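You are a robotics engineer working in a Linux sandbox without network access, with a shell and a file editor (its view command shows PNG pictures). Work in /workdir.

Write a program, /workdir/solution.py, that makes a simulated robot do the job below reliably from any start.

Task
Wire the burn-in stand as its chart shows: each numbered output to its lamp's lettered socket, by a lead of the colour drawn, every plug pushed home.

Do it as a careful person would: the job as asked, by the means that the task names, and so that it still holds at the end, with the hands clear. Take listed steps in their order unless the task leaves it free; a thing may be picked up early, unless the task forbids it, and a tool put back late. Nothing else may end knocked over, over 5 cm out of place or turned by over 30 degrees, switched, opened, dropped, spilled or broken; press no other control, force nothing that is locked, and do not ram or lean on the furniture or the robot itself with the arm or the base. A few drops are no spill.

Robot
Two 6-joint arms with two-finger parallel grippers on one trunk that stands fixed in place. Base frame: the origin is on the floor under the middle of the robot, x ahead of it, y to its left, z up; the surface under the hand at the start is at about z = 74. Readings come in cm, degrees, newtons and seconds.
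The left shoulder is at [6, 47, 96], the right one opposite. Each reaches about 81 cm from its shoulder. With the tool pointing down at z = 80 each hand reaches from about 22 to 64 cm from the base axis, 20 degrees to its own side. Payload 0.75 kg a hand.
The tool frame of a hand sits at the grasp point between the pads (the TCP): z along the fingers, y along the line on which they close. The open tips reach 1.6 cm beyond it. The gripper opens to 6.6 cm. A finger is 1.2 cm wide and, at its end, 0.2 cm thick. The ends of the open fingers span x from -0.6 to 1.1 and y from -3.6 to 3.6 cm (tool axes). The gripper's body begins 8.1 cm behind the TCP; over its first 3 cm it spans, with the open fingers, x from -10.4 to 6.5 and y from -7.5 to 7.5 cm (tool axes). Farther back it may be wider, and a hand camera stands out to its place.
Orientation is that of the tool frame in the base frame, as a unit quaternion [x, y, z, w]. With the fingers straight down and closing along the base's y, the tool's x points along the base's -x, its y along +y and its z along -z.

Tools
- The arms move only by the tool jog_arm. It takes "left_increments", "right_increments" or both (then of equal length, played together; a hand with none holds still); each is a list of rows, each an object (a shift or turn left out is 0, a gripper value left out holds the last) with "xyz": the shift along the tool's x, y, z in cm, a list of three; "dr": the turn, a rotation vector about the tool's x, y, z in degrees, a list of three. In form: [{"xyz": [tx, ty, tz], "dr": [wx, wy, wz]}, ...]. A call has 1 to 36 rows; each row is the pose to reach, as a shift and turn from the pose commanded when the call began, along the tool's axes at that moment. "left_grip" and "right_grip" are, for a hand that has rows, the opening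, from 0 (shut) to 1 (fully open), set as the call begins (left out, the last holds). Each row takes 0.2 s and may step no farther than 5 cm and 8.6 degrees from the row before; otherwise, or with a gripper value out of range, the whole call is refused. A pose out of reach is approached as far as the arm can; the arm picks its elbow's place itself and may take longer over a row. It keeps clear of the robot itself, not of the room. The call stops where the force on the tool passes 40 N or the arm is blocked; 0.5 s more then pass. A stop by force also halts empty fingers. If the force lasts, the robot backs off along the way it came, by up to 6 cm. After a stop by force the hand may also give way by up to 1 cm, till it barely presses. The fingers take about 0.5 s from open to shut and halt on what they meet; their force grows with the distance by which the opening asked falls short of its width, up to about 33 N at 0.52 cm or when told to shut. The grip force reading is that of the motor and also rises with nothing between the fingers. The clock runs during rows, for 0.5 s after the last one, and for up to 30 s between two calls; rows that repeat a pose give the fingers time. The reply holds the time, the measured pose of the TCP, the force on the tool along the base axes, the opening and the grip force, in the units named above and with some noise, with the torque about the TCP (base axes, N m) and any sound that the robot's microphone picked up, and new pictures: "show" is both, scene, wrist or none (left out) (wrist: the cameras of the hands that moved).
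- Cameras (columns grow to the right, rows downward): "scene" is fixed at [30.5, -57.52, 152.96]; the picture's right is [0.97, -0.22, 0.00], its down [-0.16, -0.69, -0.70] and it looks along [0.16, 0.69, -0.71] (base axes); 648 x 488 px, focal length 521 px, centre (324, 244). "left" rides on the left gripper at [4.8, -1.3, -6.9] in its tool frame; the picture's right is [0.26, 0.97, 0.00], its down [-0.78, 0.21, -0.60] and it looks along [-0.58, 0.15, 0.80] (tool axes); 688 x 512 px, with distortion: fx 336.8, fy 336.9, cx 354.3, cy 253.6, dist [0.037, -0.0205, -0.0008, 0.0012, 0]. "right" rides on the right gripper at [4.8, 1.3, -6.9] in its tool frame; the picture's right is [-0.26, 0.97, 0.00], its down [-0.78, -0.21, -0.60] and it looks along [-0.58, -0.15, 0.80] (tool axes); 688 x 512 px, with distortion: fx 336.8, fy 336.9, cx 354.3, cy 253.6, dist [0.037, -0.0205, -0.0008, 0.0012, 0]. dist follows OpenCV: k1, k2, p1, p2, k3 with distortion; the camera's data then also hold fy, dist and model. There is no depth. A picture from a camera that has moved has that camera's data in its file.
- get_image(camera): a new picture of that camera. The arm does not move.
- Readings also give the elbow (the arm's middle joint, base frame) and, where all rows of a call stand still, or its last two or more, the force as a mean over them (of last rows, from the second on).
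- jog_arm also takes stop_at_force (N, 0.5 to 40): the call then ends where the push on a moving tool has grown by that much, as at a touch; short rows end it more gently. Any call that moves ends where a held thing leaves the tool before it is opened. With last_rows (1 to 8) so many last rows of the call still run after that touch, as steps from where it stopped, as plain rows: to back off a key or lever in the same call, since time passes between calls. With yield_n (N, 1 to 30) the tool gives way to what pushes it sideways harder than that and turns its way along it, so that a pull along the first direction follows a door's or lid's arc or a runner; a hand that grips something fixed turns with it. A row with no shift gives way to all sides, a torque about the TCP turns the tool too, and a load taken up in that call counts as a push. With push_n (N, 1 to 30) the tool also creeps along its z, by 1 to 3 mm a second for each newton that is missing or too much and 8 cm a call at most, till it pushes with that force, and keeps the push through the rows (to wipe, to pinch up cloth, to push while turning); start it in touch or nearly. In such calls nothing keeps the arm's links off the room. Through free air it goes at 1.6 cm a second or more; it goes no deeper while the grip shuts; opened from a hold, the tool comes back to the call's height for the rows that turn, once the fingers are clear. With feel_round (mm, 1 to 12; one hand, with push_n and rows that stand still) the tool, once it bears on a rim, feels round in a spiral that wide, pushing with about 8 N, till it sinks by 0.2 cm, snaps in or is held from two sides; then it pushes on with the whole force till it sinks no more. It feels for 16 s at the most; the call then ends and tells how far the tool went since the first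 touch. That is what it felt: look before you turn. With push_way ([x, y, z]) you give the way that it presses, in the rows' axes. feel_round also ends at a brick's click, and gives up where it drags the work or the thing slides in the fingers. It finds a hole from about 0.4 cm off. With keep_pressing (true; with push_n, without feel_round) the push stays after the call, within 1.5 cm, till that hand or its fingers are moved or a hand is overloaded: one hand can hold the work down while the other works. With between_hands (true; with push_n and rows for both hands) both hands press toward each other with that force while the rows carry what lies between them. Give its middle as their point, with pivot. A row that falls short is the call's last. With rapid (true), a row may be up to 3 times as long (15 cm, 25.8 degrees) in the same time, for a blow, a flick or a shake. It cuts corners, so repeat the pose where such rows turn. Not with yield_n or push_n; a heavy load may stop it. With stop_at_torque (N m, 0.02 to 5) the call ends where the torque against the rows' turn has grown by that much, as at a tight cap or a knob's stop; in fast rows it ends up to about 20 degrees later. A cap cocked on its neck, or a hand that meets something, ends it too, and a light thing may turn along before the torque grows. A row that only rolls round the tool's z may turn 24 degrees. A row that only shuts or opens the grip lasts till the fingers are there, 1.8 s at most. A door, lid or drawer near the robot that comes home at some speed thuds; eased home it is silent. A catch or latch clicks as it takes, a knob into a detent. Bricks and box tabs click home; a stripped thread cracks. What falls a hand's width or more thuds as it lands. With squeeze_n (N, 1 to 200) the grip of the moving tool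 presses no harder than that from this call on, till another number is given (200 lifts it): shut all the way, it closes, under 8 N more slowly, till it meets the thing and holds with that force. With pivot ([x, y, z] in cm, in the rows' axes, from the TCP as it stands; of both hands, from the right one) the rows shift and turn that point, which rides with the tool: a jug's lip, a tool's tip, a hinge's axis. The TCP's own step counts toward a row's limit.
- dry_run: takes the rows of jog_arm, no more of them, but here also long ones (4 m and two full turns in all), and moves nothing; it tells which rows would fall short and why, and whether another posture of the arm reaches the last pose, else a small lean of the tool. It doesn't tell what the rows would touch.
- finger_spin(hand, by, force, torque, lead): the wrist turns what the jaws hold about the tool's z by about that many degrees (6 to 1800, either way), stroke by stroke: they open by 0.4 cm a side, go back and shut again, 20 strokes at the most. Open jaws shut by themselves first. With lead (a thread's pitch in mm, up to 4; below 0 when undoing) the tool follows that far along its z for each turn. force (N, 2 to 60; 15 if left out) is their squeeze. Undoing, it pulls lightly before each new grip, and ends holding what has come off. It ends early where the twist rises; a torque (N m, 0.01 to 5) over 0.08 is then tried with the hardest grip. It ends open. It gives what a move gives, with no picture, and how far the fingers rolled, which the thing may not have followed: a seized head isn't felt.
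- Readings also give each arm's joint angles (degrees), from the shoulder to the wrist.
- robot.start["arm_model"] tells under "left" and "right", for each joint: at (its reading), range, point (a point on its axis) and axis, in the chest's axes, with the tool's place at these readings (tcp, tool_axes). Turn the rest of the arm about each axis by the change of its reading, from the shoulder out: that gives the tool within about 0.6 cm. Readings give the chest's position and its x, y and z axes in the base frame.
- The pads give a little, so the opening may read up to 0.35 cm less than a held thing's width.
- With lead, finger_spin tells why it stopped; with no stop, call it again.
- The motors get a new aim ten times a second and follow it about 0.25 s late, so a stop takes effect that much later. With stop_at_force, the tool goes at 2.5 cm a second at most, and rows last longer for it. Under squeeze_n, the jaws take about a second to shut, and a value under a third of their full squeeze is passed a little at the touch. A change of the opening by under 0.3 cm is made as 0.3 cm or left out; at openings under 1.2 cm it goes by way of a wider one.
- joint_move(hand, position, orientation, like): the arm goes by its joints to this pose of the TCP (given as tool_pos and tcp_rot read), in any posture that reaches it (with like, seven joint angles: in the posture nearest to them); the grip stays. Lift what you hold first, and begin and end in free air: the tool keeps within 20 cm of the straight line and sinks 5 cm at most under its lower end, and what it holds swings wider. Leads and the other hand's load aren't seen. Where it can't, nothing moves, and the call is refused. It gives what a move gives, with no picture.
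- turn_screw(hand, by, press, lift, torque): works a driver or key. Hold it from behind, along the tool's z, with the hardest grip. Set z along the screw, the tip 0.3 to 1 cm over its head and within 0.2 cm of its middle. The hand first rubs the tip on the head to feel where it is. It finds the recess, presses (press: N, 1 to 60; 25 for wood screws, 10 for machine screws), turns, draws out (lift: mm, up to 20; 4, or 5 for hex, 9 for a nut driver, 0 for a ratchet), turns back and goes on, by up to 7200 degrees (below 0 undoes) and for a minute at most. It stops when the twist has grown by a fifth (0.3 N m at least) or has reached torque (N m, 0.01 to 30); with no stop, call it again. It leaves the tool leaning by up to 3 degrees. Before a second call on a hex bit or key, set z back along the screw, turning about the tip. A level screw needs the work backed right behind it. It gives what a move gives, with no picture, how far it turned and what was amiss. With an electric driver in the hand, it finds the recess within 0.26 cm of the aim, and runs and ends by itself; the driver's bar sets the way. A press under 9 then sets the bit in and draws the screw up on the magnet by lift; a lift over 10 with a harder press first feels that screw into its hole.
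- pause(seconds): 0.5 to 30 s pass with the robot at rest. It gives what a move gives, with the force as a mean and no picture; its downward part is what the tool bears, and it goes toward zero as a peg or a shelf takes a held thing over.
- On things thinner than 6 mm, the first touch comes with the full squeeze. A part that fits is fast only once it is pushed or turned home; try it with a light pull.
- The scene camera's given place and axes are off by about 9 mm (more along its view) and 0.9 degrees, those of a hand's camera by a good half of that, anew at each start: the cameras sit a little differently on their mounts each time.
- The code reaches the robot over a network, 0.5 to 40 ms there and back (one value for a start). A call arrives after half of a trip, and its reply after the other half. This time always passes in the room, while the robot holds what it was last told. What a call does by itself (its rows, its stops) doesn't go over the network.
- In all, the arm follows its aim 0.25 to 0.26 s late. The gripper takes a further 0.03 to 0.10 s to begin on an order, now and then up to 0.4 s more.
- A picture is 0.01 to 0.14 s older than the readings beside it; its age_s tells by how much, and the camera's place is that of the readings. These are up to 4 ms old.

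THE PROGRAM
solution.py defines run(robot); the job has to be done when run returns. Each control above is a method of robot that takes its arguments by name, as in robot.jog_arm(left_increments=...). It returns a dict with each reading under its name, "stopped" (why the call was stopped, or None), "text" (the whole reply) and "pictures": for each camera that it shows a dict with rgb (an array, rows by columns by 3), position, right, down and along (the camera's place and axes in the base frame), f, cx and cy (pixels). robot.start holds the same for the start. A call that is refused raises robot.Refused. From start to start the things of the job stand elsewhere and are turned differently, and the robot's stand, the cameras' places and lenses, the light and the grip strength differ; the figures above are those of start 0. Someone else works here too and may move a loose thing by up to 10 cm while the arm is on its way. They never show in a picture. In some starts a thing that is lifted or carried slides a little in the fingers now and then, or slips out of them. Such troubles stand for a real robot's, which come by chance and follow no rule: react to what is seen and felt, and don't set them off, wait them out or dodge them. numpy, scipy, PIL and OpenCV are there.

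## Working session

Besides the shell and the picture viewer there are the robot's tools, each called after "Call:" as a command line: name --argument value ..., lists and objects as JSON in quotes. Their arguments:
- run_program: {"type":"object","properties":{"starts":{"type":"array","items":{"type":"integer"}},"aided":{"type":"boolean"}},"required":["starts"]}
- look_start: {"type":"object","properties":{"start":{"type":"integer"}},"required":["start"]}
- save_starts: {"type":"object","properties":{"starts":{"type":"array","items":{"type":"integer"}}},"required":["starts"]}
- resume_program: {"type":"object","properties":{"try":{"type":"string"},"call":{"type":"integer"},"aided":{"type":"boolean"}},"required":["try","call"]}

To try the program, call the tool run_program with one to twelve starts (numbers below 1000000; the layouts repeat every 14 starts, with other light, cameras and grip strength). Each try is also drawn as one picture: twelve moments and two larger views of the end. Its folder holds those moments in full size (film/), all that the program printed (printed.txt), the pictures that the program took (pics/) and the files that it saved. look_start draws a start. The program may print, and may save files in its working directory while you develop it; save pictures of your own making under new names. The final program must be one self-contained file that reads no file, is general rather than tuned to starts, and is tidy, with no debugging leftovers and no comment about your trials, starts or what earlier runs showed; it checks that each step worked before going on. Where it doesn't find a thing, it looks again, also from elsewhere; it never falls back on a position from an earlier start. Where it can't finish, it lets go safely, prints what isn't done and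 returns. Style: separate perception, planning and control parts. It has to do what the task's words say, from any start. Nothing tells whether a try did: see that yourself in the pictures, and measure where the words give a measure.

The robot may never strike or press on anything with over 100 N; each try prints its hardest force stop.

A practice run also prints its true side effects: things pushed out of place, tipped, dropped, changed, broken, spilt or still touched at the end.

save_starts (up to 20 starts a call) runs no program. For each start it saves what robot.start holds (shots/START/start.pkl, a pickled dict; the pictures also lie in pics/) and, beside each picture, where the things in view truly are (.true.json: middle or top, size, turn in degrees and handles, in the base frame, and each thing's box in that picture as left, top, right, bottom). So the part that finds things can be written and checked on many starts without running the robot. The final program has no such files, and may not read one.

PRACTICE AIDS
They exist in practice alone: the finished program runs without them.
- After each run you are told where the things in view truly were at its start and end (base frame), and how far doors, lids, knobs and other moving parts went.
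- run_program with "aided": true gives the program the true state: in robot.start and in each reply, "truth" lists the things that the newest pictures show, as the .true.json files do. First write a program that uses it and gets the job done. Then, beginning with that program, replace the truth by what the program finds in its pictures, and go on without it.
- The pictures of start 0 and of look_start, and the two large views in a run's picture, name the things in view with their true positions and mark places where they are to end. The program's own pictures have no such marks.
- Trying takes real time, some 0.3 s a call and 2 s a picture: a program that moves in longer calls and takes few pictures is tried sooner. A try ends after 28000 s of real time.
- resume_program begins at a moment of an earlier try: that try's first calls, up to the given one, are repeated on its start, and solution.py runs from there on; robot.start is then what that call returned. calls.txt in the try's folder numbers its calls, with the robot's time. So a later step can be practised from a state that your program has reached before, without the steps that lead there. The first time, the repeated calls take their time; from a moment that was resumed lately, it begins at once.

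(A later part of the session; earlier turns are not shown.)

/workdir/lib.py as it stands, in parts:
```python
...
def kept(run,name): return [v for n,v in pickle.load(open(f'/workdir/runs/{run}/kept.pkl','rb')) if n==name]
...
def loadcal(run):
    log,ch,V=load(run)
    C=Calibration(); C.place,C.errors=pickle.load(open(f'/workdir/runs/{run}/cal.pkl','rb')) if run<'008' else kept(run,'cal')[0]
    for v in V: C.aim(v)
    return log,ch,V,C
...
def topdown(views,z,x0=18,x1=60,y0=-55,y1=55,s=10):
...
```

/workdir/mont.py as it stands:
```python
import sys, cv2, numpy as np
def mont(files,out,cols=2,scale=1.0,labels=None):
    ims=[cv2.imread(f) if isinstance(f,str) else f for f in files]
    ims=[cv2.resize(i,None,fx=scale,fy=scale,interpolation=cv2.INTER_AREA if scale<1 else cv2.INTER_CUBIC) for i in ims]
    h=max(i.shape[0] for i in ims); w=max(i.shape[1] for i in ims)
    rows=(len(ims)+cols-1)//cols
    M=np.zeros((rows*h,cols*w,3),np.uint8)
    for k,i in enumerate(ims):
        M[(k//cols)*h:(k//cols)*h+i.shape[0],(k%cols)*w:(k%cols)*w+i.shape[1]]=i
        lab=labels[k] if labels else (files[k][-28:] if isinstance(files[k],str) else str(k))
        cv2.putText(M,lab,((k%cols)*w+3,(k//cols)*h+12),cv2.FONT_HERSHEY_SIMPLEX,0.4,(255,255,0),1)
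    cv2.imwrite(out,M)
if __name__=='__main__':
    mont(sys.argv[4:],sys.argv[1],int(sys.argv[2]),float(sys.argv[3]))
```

```bash
cd /workdir && cat an24.py an45.py short.py ctx.py lib.py mktest.py t1.py; ls runs | tail -30; df -h . | tail -1
```

```text
exec(open('an14.py').read().split("if __name__")[0])
ims=[]
_note=note
def note(*a):
    if a[0]!='survey': _note(*a)
for run,calls in eval(sys.argv[1]):
    WANT=lambda i:any(c-36<i<c for c in calls)
    J,V=mkjob(run)
    for rec in kept(run,'survey'):
        if rec[0] in calls:
            W,pl,ok,a,b=replay(J,V,rec); print(run,rec[0],ok,round(a,1),round(b,1)); ims.append(draw(J,W,pl))
            for v in W: v.__dict__.pop('maps',0)
mont(ims,'tmp/m.png',2,1.0)
import sys
src=open('seq.py').read().replace("if not lo<=call<=hi or","if call not in CALLS or")
CALLS=eval(sys.argv[1]); sys.argv=['seq.py',sys.argv[2],sys.argv[3],'0','9999']+sys.argv[4:]
src=src.replace("exec(open('lib.py').read())","exec(open('lib.py').read())\nWANT=lambda i:any(c-36<i<c for c in CALLS)").replace('s=8,','s=11,').replace('x0=15','x0=19')
exec(src)
import sys,re
def short(run,lo=0,hi=10**9,quiet=False):
    L=open(f'/workdir/runs/{run}/notes.txt').read().split('\n'); last=None; out=[]; call=0
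    for l in L:
        l=re.sub(r'\s+',' ',l.replace('array','').replace('np.float64','')).strip()
        if l.startswith('survey'):
            call=int(l.split()[1]); last=re.sub(r' t [\d.]+$','',l).replace('survey','S').replace(' seated','').replace(' loose','').replace(' []','')
        elif l.startswith('MOVE'):
            m=re.match(r'MOVE \((\d), (\d), \d\) (\w) \[ ?([-\d.]+) ([-\d.]+) ([-\d.]+) ?\] (-?\d+) -> (.*) (left|right) hold \[ ?([-\d.]+) ([-\d.]+) ([-\d.]+) ?\] roll (\S+) grip (\w+) cost (\S+) .*call (\d+)',l)
            g=m.groups(); dest=g[7]
            if 'T' in dest:
                n=[float(x) for x in re.findall(r'-?\d+\.?\d*',dest)]; dest=('TOW %.0f,%.0f>'%(n[0],n[1]) if 'Tow' in dest else 'REL ')+'%.0f,%.0f h%.0f'%(n[3],n[4],n[6])
            call=int(g[15])
            if lo<=call<=hi: out.append(f'{g[15]} L{g[0]}{g[1]} {g[2]}({float(g[3]):.0f},{float(g[4]):.0f},{float(g[5])-74.6:.1f}) h{g[6]} {dest} {g[8][0]} {"F" if abs(float(g[11]))>90 else ""}l{-float(g[10]):.0f} r{float(g[12]):.0f} g{g[13]} c{g[14]}'+('' if quiet or not last else ' | '+last.split(' ',2)[2]))
            last=None
        elif re.match(r'(SETBACK|STOPPED|REACH|HEARD|MISW|calibrated|STUCK|NOTE)',l) and lo<=call<=hi: out.append('   '+l[:130])
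    if last: out.append(last)
    return out
if __name__=='__main__':
    a=[x for x in sys.argv[1:] if x!='-q']
    print('\n'.join(short(a[0],*map(int,a[1:]),quiet='-q' in sys.argv)))
import sys,re
def ctx(run,call,n=99):
    L=[re.sub(r'\s+',' ',l.replace('array','').replace('np.float64','')).strip() for l in open(f'/workdir/runs/{run}/notes.txt').read().split('\n')]
    i=[k for k,l in enumerate(L) if l.startswith('MOVE') and l.endswith(f'call {call}')][0]
    out=[]
    for l in L[i+1:]:
        if l.startswith('survey'): break
        if l.startswith('down') and not l.startswith('down 0 ') and len(sys.argv)<5: continue
        out.append(l[:150])
    print('==',run,call); print('\n'.join(out[-n:]))
if __name__=='__main__':
    for c in sys.argv[2].split(','): ctx(sys.argv[1],int(c),int(sys.argv[3]) if len(sys.argv)>3 else 99)
import sys,pickle,time,glob
for f in sorted(glob.glob('/workdir/src/[a-z]_*.py')): exec(compile(open(f).read(),f,'exec'))
from mont import mont
np.set_printoptions(precision=2,suppress=True,linewidth=190)
def note(*a): print(*a)
def keep(*a): pass
class LazyView(HandView):
    def __init__(s,*a):
        global colour_maps
        real=colour_maps; colour_maps=lambda rgb:None
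        super().__init__(*a); colour_maps=real; del s.maps
    def __getattr__(s,n):
        if n=='maps': s.maps=colour_maps(s.rgb); return s.maps
        raise AttributeError(n)
def kept(run,name): return [v for n,v in pickle.load(open(f'/workdir/runs/{run}/kept.pkl','rb')) if n==name]
WANT=None
def load(run):
    log=pickle.load(open(f'/workdir/runs/{run}/log.pkl','rb'))
    st=log[0][2]
    ch={s:Chain(st['arm_model'][s],pose(np.eye(3),[0,0,96])) for s in SIDES}
    V=[]
    files={c:iter(sorted(glob.glob(f'/workdir/runs/{run}/pics/*_{c}.png'),key=lambda f:int(f.split('/')[-1].split('_')[0]))) for c in ('left','right','scene')}
    for i,(n,kw,r) in enumerate(log):
        for c,p in r.get('pictures',{}).items():
            if 'rgb' not in p:
                p['file']=next(files[c])
                if WANT is None or WANT(i): p['rgb']=cv2.imread(p['file'])[...,::-1]
    for i,(n,kw,r) in enumerate(log):
        for s in SIDES:
            if s in r.get('pictures',{}) and n!='get_image' and 'rgb' in r['pictures'][s]:
                v=LazyView(r,s,ch[s]); v.call=i; v.reply=r; V.append(v)
    return log,ch,V
def loadcal(run):
    log,ch,V=load(run)
    C=Calibration(); C.place,C.errors=pickle.load(open(f'/workdir/runs/{run}/cal.pkl','rb')) if run<'008' else kept(run,'cal')[0]
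    for v in V: C.aim(v)
    return log,ch,V,C
def true_tool(r,s,ch,C):
    q=np.array(r[s+'_joint angles'])[ch[s].used]
    return ch[s].forward(q+C.offsets(s))[0]@C.finger_shift(s)
def truths(log):
    T={}
    for n,kw,r in log:
        for t in r.get('truth',[]):
            if 'plug' in t['name']: T[tuple(np.round(t['centre'][:2],0))]=t
    return list(T.values())
def truth_frame(t):
    F=pose(plug_rotation(t['yaw']+90),t['centre']); F[2,3]=74.65
    return F@pose(position=[0.8,0,0])
def topdown(views,z,x0=18,x1=60,y0=-55,y1=55,s=10):
    xs=np.arange(x1,x0,-1/s); ys=np.arange(y1,y0,-1/s)
    G=np.zeros((len(xs),len(ys),3)); G[...,0]=xs[:,None]; G[...,1]=ys[None]; G[...,2]=z
    acc=np.zeros(G.shape); W=np.zeros(G.shape[:2])
    for v in views:
        w=v.sample(v.maps,G)[...,3]*(1/np.linalg.norm(G-v.pose[:3,3],axis=2))**6*1e8
        acc+=v.sample(v.rgb,G)*w[...,None]; W+=w
    im=np.clip(1.3*acc/(W[...,None]+1e-9),0,255).astype(np.uint8)[...,::-1].copy()
    px=lambda p:(int(round((y1-p[1])*s)),int(round((x1-p[0])*s)))
    return im,px,G
def surveys(run,which=None,y0=-60,y1=55,s=8):
    log,ch,V,C=loadcal(run); ims=[]
    for k,(call,n,plugs) in enumerate(kept(run,'survey')):
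        if which is not None and k not in which: continue
        S=[v for v in V if v.call<call][-n:]
        im,px,G=topdown(S,75,x0=18,x1=58,y0=y0,y1=y1,s=s)
        for c,F,q,sock,cord,doubt in plugs:
            cv2.arrowedLine(im,px(F[:3,3]),px(apply(F,[3,0,0])),(255,255,255) if cord is not None else (255,0,255),1)
            if cord is not None: cv2.polylines(im,[np.array([px(p) for p in cord])],False,(255,128,0),1)
        cv2.putText(im,f'call {call}',(30,12),0,0.4,(255,255,255))
        ims.append(im)
    return ims
def pics(run,calls,out='tmp/m.png',cols=3,scale=0.66,crop=None,gain=1.4):
    log,ch,V=load(run); W=[v for v in V if v.call in calls]
    ims=[np.clip(v.rgb[::-1,::-1,::-1]*gain,0,255).astype(np.uint8) for v in W] if crop is None else [np.clip(v.rgb[crop[0]:crop[1],crop[2]:crop[3]][::-1,::-1,::-1]*gain,0,255).astype(np.uint8) for v in W]
    mont(ims,out,cols,scale,[f'{v.call} {v.side}' for v in W])
def leads(run,side):
    """per call: read angles, command angles, joint torque from wrench"""
    log=pickle.load(open(f'/workdir/runs/{run}/log.pkl','rb'))
    class Rb: start=log[0][2]
    A=Arm(Rb,side,Calibration()); cmd=A.chain.forward(A.read_angles)[0]; out=[]; ok=True
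    for i,(n,kw,r) in enumerate(log[1:],1):
        if side+'_increments' not in kw: continue
        A.take(r); row=kw[side+'_increments'][-1]
        cmd=cmd@pose(turn(row['dr']),row['xyz'])
        if r['stopped']: cmd=A.chain.forward(A.read_angles)[0]; ok=True
        elif 'push_n' in kw: ok=False
        q=A.chain.solve(cmd,A.read_angles)
        if q is None or not ok: continue
        J=A.chain.jacobian(A.read_angles)[1]
        tau=(np.degrees(J[:3])/100).T@np.array(r[side+'_wrist_force'])+J[3:].T@np.array(r[side+'_wrist_torque'])
        out.append((i,A.read_angles.copy(),q,tau,r))
    return out
def leads2(run,side):
    log=pickle.load(open(f'/workdir/runs/{run}/log.pkl','rb'))
    ch=Chain(log[0][2]['arm_model'][side],pose(np.eye(3),[0,0,96]))
    def rd(r):
        coarse=np.array(r[side+'_joint angles'],float)[ch.used]; tool,J=ch.jacobian(coarse)
        w=np.r_[[100]*3,[20]*3]
        return coarse+np.linalg.lstsq(np.vstack([J*w[:,None],np.eye(6)/0.04]),np.r_[difference(read_tool(r,side),tool)*w,np.zeros(6)],rcond=None)[0]
    cmd=ch.forward(rd(log[0][2]))[0]; out=[]; ok=True
    for i,(n,kw,r) in enumerate(log[1:],1):
        if n=='joint_move' and kw['hand']==side:
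            cmd=pose(Rotation.from_quat(kw['orientation']).as_matrix(),kw['position']); ok=True
        elif side+'_increments' in kw:
            row=kw[side+'_increments'][-1]; cmd=cmd@pose(turn(row['dr']),row['xyz'])
        else: continue
        qr=rd(r)
        if r['stopped']: cmd=ch.forward(qr)[0]; ok=True
        elif 'push_n' in kw: ok=False
        q=ch.solve(cmd,qr)
        if q is None or not ok: continue
        J=ch.jacobian(qr)[1]
        tau=(np.degrees(J[:3])/100).T@np.array(r.get(side+'_mean force',r[side+'_wrist_force']))+J[3:].T@np.array(r[side+'_wrist_torque'])
        out.append((i,qr,q,tau,r))
    return out
def scatter(series,title='',w=440,h=300,lines=False):
    im=np.full((h,w,3),255,np.uint8); X=np.concatenate([s[0] for s in series]); Y=np.concatenate([s[1] for s in series])
    x0,x1,y0,y1=X.min(),X.max()+1e-9,Y.min(),Y.max()+1e-9
    px=lambda x,y:(int(40+(x-x0)/(x1-x0)*(w-55)),int(h-25-(y-y0)/(y1-y0)*(h-45)))
    for lo,hi,ax in((x0,x1,0),(y0,y1,1)):
        st=min([m*10.0**e for e in range(-3,4) for m in(1,2,5) if m*10.0**e>=(hi-lo)/8])
        for v in np.arange(np.ceil(lo/st),np.floor(hi/st)+1)*st:
            a,b=(px(v,y0),px(v,y1)) if ax==0 else (px(x0,v),px(x1,v))
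            cv2.line(im,a,b,(150,150,150) if abs(v)<1e-9 else (225,225,225)); cv2.putText(im,'%g'%round(v,4),(a[0]-10,h-8) if ax==0 else (2,a[1]+4),0,0.35,(0,0,0))
    cols=[(255,0,0),(0,0,255),(0,150,0),(200,0,200),(0,160,200),(120,120,0),(0,0,0),(130,130,130)]
    for k,(xs,ys) in enumerate(series):
        for x,y in zip(xs,ys): cv2.circle(im,px(x,y),2,cols[k%8],-1)
        if lines: cv2.polylines(im,[np.array([px(x,y) for x,y in zip(xs,ys)])],False,cols[k%8],1)
    cv2.putText(im,title,(45,12),0,0.45,(0,0,0)); return im
import sys,glob,pickle
src=''.join(open(f).read() for f in sorted(glob.glob('/workdir/src/[a-z]_*.py')))+open('/workdir/src/dev.py').read()
run,call,body=sys.argv[1],int(sys.argv[2]),open(sys.argv[3]).read()
place,errors=[v for n,v in pickle.load(open(f'runs/{run}/kept.pkl','rb')) if n=='cal'][0]
log=pickle.load(open(f'runs/{run}/log.pkl','rb'))
S=[v for n,v in pickle.load(open(f'runs/{run}/kept.pkl','rb')) if n=='survey' and v[0]<=call+1]
socks=[p[3] for p in S[-1][2] if p[3]] if S else []
src+=f'''
def run(robot):
    robot=Rec(robot)
    robot.start.setdefault("arm_model",{log[0][2]["arm_model"]!r})
    J=Job(robot); J.calibration.place=np.array({place.tolist()}); J.calibration.errors={{k:np.array(v) for k,v in { {k:v.tolist() for k,v in errors.items()} }.items()}}
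    keep("cal",(J.calibration.place,J.calibration.errors))
    J.chart=[(0, 2, 0), (1, 0, 1), (2, 1, 1), (3, 5, 0), (4, 3, 1), (5, 4, 0), (6, 7, 0), (7, 6, 1)]
    J.snapped={{s:next(l for l in J.chart if s in line_sockets(l)) for s in {socks}}}
    try: test(J,robot)
    finally: robot.save()
'''+body
compile(src,'s','exec'); open('solution.py','w').write(src)
def test(J,robot):
    arm=J.arms['right']
    def look(tag):
        arm.stay(2,show='wrist'); v=arm.view(); p=v.project(apply(arm.tool,[[0.4,s*arm.opening/2,1.9] for s in (-1,1)])).astype(int)
        print(tag,[round(float(v.maps[y-25:y+25,x-25:x+25,:2].sum())) for x,y in p],arm.tool[:3,3],arm.force)
    T=pose(hand_rotation(0,0),[33,-22,J.calibration.table+14])
    arm.swing(arm.posture(T),opening=FULL_OPENING); look('start')
    def shake(v):
        rows=[{'xyz':list(np.array(v,float)*k)} for k in (1,0,1,0,1,0,1,0,0)]
        arm.take(robot.jog_arm(right_increments=rows,rapid=True)); print(arm.reply['stopped'])
    shake([0,0,-8]); look('shake z')
    shake([0,6,0]); look('shake y')
    arm.stay(3,opening=0); arm.stay(3,opening=FULL_OPENING); look('snap')
    low=at_height(T,J.calibration.table+1.6+0.15)
    arm.move(low); print(arm.force); arm.move(shifted(low,[0,4,0]),shifted(low,[0,-4,0]),free=False); print(arm.force); arm.move(T); look('wipe')
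012_start11
012_start12
012_start13
012_start2
012_start3
012_start4
012_start7
012_start8
012_start9
013_start15
013_start17
013_start19
013_start20
013_start21
013_start23
013_start25
013_start26
013_start27
013_start28
014_start17
014_start21
014_start29
014_start30
014_start32
014_start33
014_start36
014_start38
014_start39
014_start41
015_start17
/dev/vda        252G   14G   68G  17% /
```

```bash
cd /workdir && cat an14.py | head -60; python3 short.py 014_start17 | head -70
```

```text
exec(open('lib.py').read())
def mkjob(run):
    log,ch,V,C=loadcal(run)
    class Rb: start=log[0][2]
    Rb.log=log
    J=Job(Rb); J.calibration.place,J.calibration.errors=C.place,C.errors
    J.chart=[(0, 2, 0), (1, 0, 1), (2, 1, 1), (3, 5, 0), (4, 3, 1), (5, 4, 0), (6, 7, 0), (7, 6, 1)]
    return J,V
def replay(J,V,rec):
    call,n,plugs=rec; W=[v for v in V if v.call<call][-n:]
    J.snapped={p[3]:next(l for l in J.chart if p[3] in line_sockets(l)) for p in plugs if p[3]}
    t=time.time(); ok=J.read_table(W,{k:0.0 for k in J.snapped}); t1=time.time(); pl=J.plan(); 
    return W,pl,ok,t1-t,time.time()-t1
def draw(J,W,pl,y0=-55,y1=55,s=7):
    im,px,G=topdown(W,75,x0=17,x1=58,y0=y0,y1=y1,s=s)
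    for p in J.plugs:
        cv2.arrowedLine(im,px(p.centre),px(apply(p.frame,[3,0,0])),(255,0,255) if p.cord is None else (0,0,0) if p.trapped else (255,255,255),1)
        if p.cord is not None: cv2.polylines(im,[np.array([px(q) for q in p.cord])],False,(255,128,0),1)
    if pl:
        m=pl[0]; cv2.arrowedLine(im,px(m.frame[:3,3]),px(m.way[-1][:3,3]),(255,255,0),2)
        cv2.putText(im,f'{type(m).__name__} {m.socket} {m.arm.side} roll {m.roll} cost {m.cost:.1f}',(10,im.shape[0]-6),0,0.5,(255,255,255))
    return im
if __name__=='__main__':
  ims=[]
  for run,calls in (('010_start0',(38,521)),('010_start3',(38,422,503,674)),('010_start6',(38,463)),('010_start2',(38,116,324,646))):
    J,V=mkjob(run)
    for rec in kept(run,'survey'):
        if rec[0] in calls:
            W,pl,ok,a,b=replay(J,V,rec); print(run,rec[0],ok,round(a,1),round(b,1)); ims.append(draw(J,W,pl))
  mont(ims,'tmp/m.png',2,1.0)
   calibrated [50.29 6.7 76.89 0.36] 0.54 [8, 13, 16, 17, 13, 14, 14, 11] 020 101 211 350 431 540 670 761
38 L10 y(36,28,0.1) h-27 (0, 1) l l16 r0 g2 c2.3 | 14 0 of 0 r42 r38 y32 y28 r23 r19c y14c y9 r5 r1 y-6 y-10 y-16 y-21 r-27c r-30
74 L10 y(40,34,0.0) h34 (1, 0) l l28 r0 g0 c0.0 | 14 1 of 1 r42 r38 y34 r23 r19c y14c y9 r5 r2 y-6 y-10 y-16 y-21 r-27c r-30
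113 L54 r(36,2,-0.1) h9 (0, 5) r l28 r0 g0 c0.0 | 14 2 of 2 r42 r38 r23 r19c y14c y9 r5 r2 y-6 y-10 y-16 y-21 r-27c r-30
149 L54 r(36,4,0.0) h102 (1, 4) r l35 r12 g0 c1.2 | 14 3 of 3 r42 r38 r23 r19c y14c y9 r4 y-6c y-10c y-16 y-21 r-27c r-30
202 L43 y(39,-6,0.1) h-1 (1, 3) l l35 r0 g0 c0.4 | 28 4 of 4 r42 r38 r23 r19c y14c y9 y-6 y-10 y-16 y-21 r-27c r-30 [((0, 5), 34, ''), ((1, 4), 34, '')]
254 L43 y(39,-9,0.1) h-101 (0, 4) l l28 r0 g0 c0.3 | 28 5 of 5 r42 r38 r23 r19c y14c y9 y-9 y-16 y-21 r-27c r-30 [((0, 5), 34, ''), ((1, 4), 34, '')]
310 L76 y(39,-21,0.2) h-17 (0, 7) r l28 r0 g6 c1.2 | 28 6 of 6 r42 r38 r23 r19c y14c y9T y-16 y-21 r-27c r-30 [((0, 5), 38, ''), ((1, 4), 38, '')] [('proud', (1, 3), (0.14))]
352 L76 y(41,-16,-0.0) h42 (1, 6) r l22 r0 g0 c1.2 | 14 7 of 7 r42 r38 r23 r19c y14c y9T y-16 r-27c r-30c
395 L67 r(44,-27,0.0) h-37 TOW 38,-22>30,-22 h-34 r l8 r0 gcord c5.0 | 14 8 of 8 r42 r38 r23 r19c y14c y9T r-27 r-30 [((0, 5), 38, 'P'), ((1, 4), 38, 'P')]
422 L67 r(37,-25,-0.0) h-27 (0, 6) r l28 r0 g0 c0.0 | 14 8 of 8 r42 r38 r23 r19c y14c y9T r-25 r-29 [((0, 5), 38, 'P'), ((1, 4), 38, 'P')]
459 L67 r(39,-28,-0.1) h-54 (1, 7) r l28 r0 g0 c0.0 | 14 9 of 9 r42 r38 r23 r19c y14c y9T r-28 [((0, 5), 38, 'P'), ((1, 4), 38, 'P')]
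497 L35 r(42,19,-0.0) h27 REL 39,-7 h-30 l l28 r0 g0 c3.0 | 14 10 of 10 r42 r38 r23 r19c y14c y9T [((0, 5), 38, 'P'), ((1, 4), 38, 'P')]
524 L02 r(35,38,0.0) h-17 REL 42,20 h0 l l-0 r0 g0 c4.1 | 14 10 of 10 r42 r38 r14 y7T y3c r-7c [((0, 5), 37, 'P'), ((1, 4), 37, 'P')] [('proud', (1, 3), (0.19))]
552 L02 r(37,40,0.1) h71 (0, 0) l l22 r0 g3 c1.9 | 14 10 of 10 r40 r20 r14 y7T y3c r-7c [((0, 5), 38, 'P'), ((1, 4), 38, 'P')]
590 L02 r(43,21,0.0) h-48 (1, 2) l l22 r0 g0 c0.6 | 14 11 of 11 r21 r14 y7T y3c r-7c [((0, 5), 38, 'P'), ((1, 4), 38, 'P')]
632 L35 r(34,14,0.2) h61 (0, 3) l l28 r0 g0 c0.0 | 14 12 of 12 r14 y7T y3c r-7c [((0, 5), 37, 'P'), ((1, 4), 37, 'P')] [('proud', (1, 3), (0.14))]
669 L35 r(38,-4,0.3) h-62 (1, 5) r l22 r0 g0 c0.4 | 14 13 of 13 y8Tc y4c r-4c [((0, 5), 38, 'P'), ((1, 4), 38, 'P')]
724 L21 y(43,7,0.1) h65 TOW 38,-3>32,-14 h-99 r Fl0 r0 gcord c12.2 | 28 14 of 14 y7T?31 y0TV?31 [((0, 5), 37, 'P'), ((1, 4), 37, 'P')]
765 L21 y(39,-9,0.9) h176 TOW 44,-9>31,-9 h-62 r l8 r0 gcord c15.3 | 28 14 of 14 y-9?36 y-10V?36 [((0, 5), 38, 'P'), ((1, 4), 38, 'P')] [('proud', (1, 5), (0.18))]
836 L35 r(55,-7,8.1) h0 (1, 5) r l28 r0 g0 c0.0 | 28 14 of 14 [((0, 5), 38, 'P'), ((1, 4), 38, 'P')] [('proud', (1, 5), (0.21))]
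   SETBACK something is in the way of the fingers 842
872 L35 r(55,-7,8.1) h0 (1, 5) r l28 r0 g2 c1.4 | 28 14 of 14 [((0, 5), 39, 'P'), ((1, 4), 39, 'P')] [('proud', (1, 5), (0.29))]
S 1010 28 14 of 14 [((0, 5), 36, 'P'), ((1, 4), 36, 'P'), ((0, 6), 12, 'P'), ((1, 7), 12, 'P')] [('proud', (1, 5), (0.15))]
```

```bash
cd /workdir && python3 an45.py "(38,310,497,524,724,765)" 2 014_start17 -35 50 | tail -3
```

```text
(no output)
```

View /workdir/tmp/m.png

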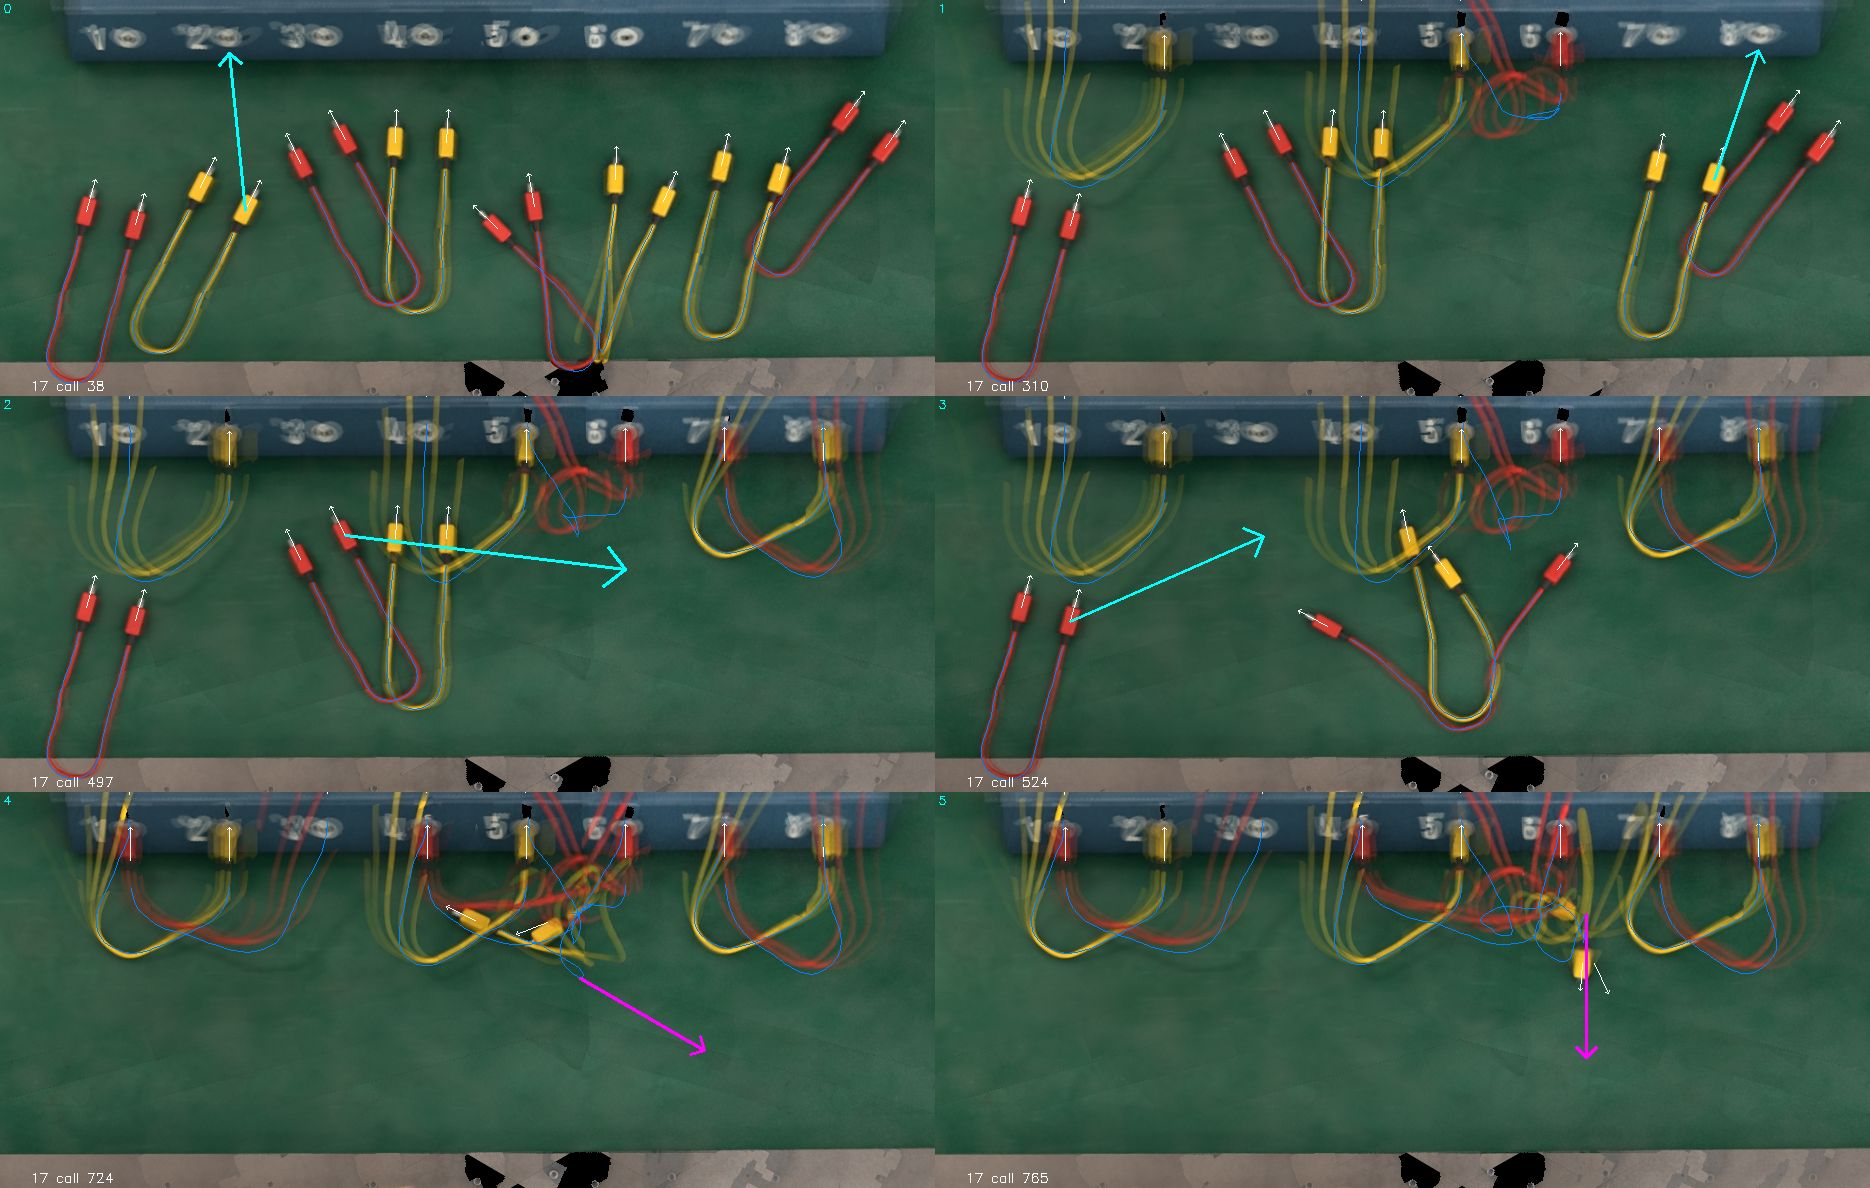

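```bash
cd /workdir && for d in $(ls runs | grep -E '^01[234]' | awk -F'start' '{print $2%14, $0}' | sort -n | cut -d' ' -f2); do s=${d#*start}; echo "L$((s%14)) $d mv=$(grep -c '^MOVE' runs/$d/notes.txt) tow=$(grep '^MOVE' runs/$d/notes.txt | grep -c Tow) sb=$(grep -c SETBACK runs/$d/notes.txt) end=$(grep '^survey' runs/$d/notes.txt | tail -1 | cut -d' ' -f5) | $(grep -m1 '^survey' runs/$d/notes.txt | sed 's/.*loose//; s/\[.*//')"; done
```

```text
L0 013_start28 mv=22 tow=2 sb=0 end=16 |   r44 r40 y31 y26 r21 r17 y15 y11 r4 r-0 y-6c y-10c y-15 y-20 r-20 r-25 
L1 013_start15 mv=24 tow=4 sb=0 end=16 |   r44 r40 y32 y27 r23 r20 y15 y11 r7 r2 y-5 y-10 y-17 y-22 r-27 r-31 
L1 014_start29 mv=23 tow=3 sb=0 end=16 |   r44 r40 y32 y27 r23 r20 y15 y11 r7 r2 y-5 y-10 y-17 y-22 r-27 r-31 
L2 012_start2 mv=29 tow=8 sb=4 end=16 |   r41 r37 y32 y27c y22cc r21 y17 r16 r13 r9 y-4 y-8 y-16c y-21c r-27 r-30 
L2 014_start30 mv=35 tow=10 sb=5 end=16 |   r41 r37 y32 y27c y22cc r21 y17 r16 r13 r9 y-3 y-8 y-16c y-21c r-27 r-30 
L3 012_start3 mv=26 tow=3 sb=2 end=16 |   r42 r38 y32 y28 r22 r18c y14c y9 r5 r1 y-6 y-11 y-16 y-21 r-27c r-31 
L3 013_start17 mv=36 tow=9 sb=1 end=16 |   r42 r38 y32 y28 r23 r19c y14c y9 r5 r1 y-6 y-10 y-16 y-21 r-27c r-30 
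L3 014_start17 mv=21 tow=3 sb=1 end=14 |   r42 r38 y32 y28 r23 r19c y14c y9 r5 r1 y-6 y-10 y-16 y-21 r-27c r-30 
L4 012_start4 mv=24 tow=4 sb=2 end=16 |   r43 r39 y34 y30 r23 r19 y13 y9 r5?103 y2c r1?103 y-3c y-16 y-20 r-30 r-34 
L4 014_start32 mv=25 tow=5 sb=0 end=16 |   r43 r38 y34 y29 r23 r19 y13 y9 r5 y2c r1 y-3c y-16 y-20 r-30 r-34 
L5 013_start19 mv=21 tow=3 sb=0 end=16 |   r40 r36 y32 y28 r21 r16 y12 r10 y8 r5 y-1 y-6 y-15 y-20 r-34 r-38 
L5 014_start33 mv=22 tow=3 sb=0 end=16 |   r40 r36 y32 y28 r21 r16 y12 r10 y8c r6 y-1 y-6 y-15 y-19 r-34 r-38 
L6 013_start20 mv=24 tow=5 sb=0 end=16 |   r32 r29 y17 y12 r8c r4 y-0 y-4 r-11 r-15c y-21c y-25 y-32 y-37c r-41c r-44 
L7 012_start7 mv=27 tow=5 sb=3 end=16 |   r44 r40 y32 y28 r20 r16 y14c y10 r5 r1 y-6 y-10 y-18 y-22 r-29 r-34 
L7 013_start21 mv=60 tow=6 sb=32 end=14 |   r44 r40 y32 y28 r20 r16 y15c y10 r6 r1 y-5 y-10 y-18 y-22 r-29 r-33 
L7 014_start21 mv=51 tow=12 sb=23 end=16 |   r44 r40 y32 y28 r20 r16 y15c y10 r6 r1 y-5 y-10 y-18 y-22 r-29 r-33 
L8 012_start8 mv=27 tow=7 sb=2 end=16 |   r25 r20 y13 y9 r3 r-2 y-7 y-11 r-18 r-22 y-26 y-30 y-36c y-38 r-46c r-50 
L8 014_start36 mv=24 tow=4 sb=0 end=16 |   r25 r20 y14 y9 r3 r-2 y-7 y-11 r-18 r-22 y-26 y-30 y-36 y-38 r-46c r-50 
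L9 012_start9 mv=16 tow=0 sb=0 end=14 |   r43 r39 y29 y25 r18?139 r14?139 y9?133 y4?133 r-1?inf r-5?inf y-10 y-14 y-21 y-25 r-35 r-40 
L9 013_start23 mv=22 tow=2 sb=0 end=16 |   r44 r39 y29 y25 r19 r14 y9 y4 r-1 r-5 y-10 y-14 y-21 y-25 r-35 r-40 
L10 012_start10 mv=24 tow=3 sb=0 end=16 |   r43 r39 y33 y28 r23 r19 y13 y8 r2 r-2 y-7 y-12 y-17 y-21 r-34 r-38 
L10 014_start38 mv=24 tow=3 sb=1 end=16 |   r43 r39 y33 y28 r23 r19 y13 y8 r2 r-3 y-7 y-12 y-17 y-21 r-34 r-38 
L11 012_start11 mv=27 tow=6 sb=4 end=16 |   r23 r18 y13 y9 r2 r-3 y-7 y-11 r-18 r-22 y-27 y-32 y-36 y-40 r-51 r-55 
L11 013_start25 mv=18 tow=0 sb=0 end=16 |   r23 r18 y13 y9 r2 r-3 y-7 y-11 r-18 r-22 y-27 y-32 y-36 y-40 r-51 r-55 
L11 014_start39 mv=22 tow=1 sb=0 end=16 |   r23 r18 y13 y9 r2 r-3 y-7 y-11 r-18 r-22 y-27 y-32 y-36 y-40 r-51 r-55 
L12 012_start12 mv=26 tow=7 sb=5 end=14 |   r39 r35 y29c y24c r19 r15 y8 y3 r-3c r-7c y-11 y-16 y-20 y-24 r-30 r-35 
L12 013_start26 mv=22 tow=5 sb=0 end=16 |   r39 r35 y29c y24c r19 r15 y8 y3 r-3c r-7c y-11 y-16 y-20 y-24 r-31 r-35 
L13 012_start13 mv=37 tow=5 sb=14 end=16 |   r39 r34 y21 y17 r12 r8 y2 y-2 r-4c r-8 y-15 y-19 y-25 y-30 r-39 r-43 
L13 013_start27 mv=20 tow=1 sb=0 end=16 |   r39 r34 y21 y17 r12 r8 y2 y-2 r-4c r-8 y-15 y-19 y-25 y-30 r-39 r-43 
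L13 014_start41 mv=22 tow=2 sb=1 end=16 |   r39 r34 y22 y18 r12 r8 y2 y-2 r-4c r-8 y-14 y-19 y-25 y-30 r-38 r-42 
```

```bash
cd /workdir && cat > an47.py <<'E'
exec(open('lib.py').read())
ims=[]
for run in sys.argv[1].split(','):
    call,n,plugs=kept(run,'survey')[0]
    WANT=lambda i:call-36<i<call
    log,ch,V,C=loadcal(run)
    S=[v for v in V if v.call<call][-n:]
    im,px,G=topdown(S,74.4,x0=18,x1=54,y0=-60,y1=52,s=8)
    cv2.putText(im,run,(30,12),0,0.45,(255,255,255)); ims.append(im)
mont(ims,'tmp/m.png',2,1.0)
E
python3 an47.py 013_start28,014_start29,014_start30,014_start32,014_start33,013_start20,014_start21,014_start36,013_start26,014_start41
```

```text
(no output)
```

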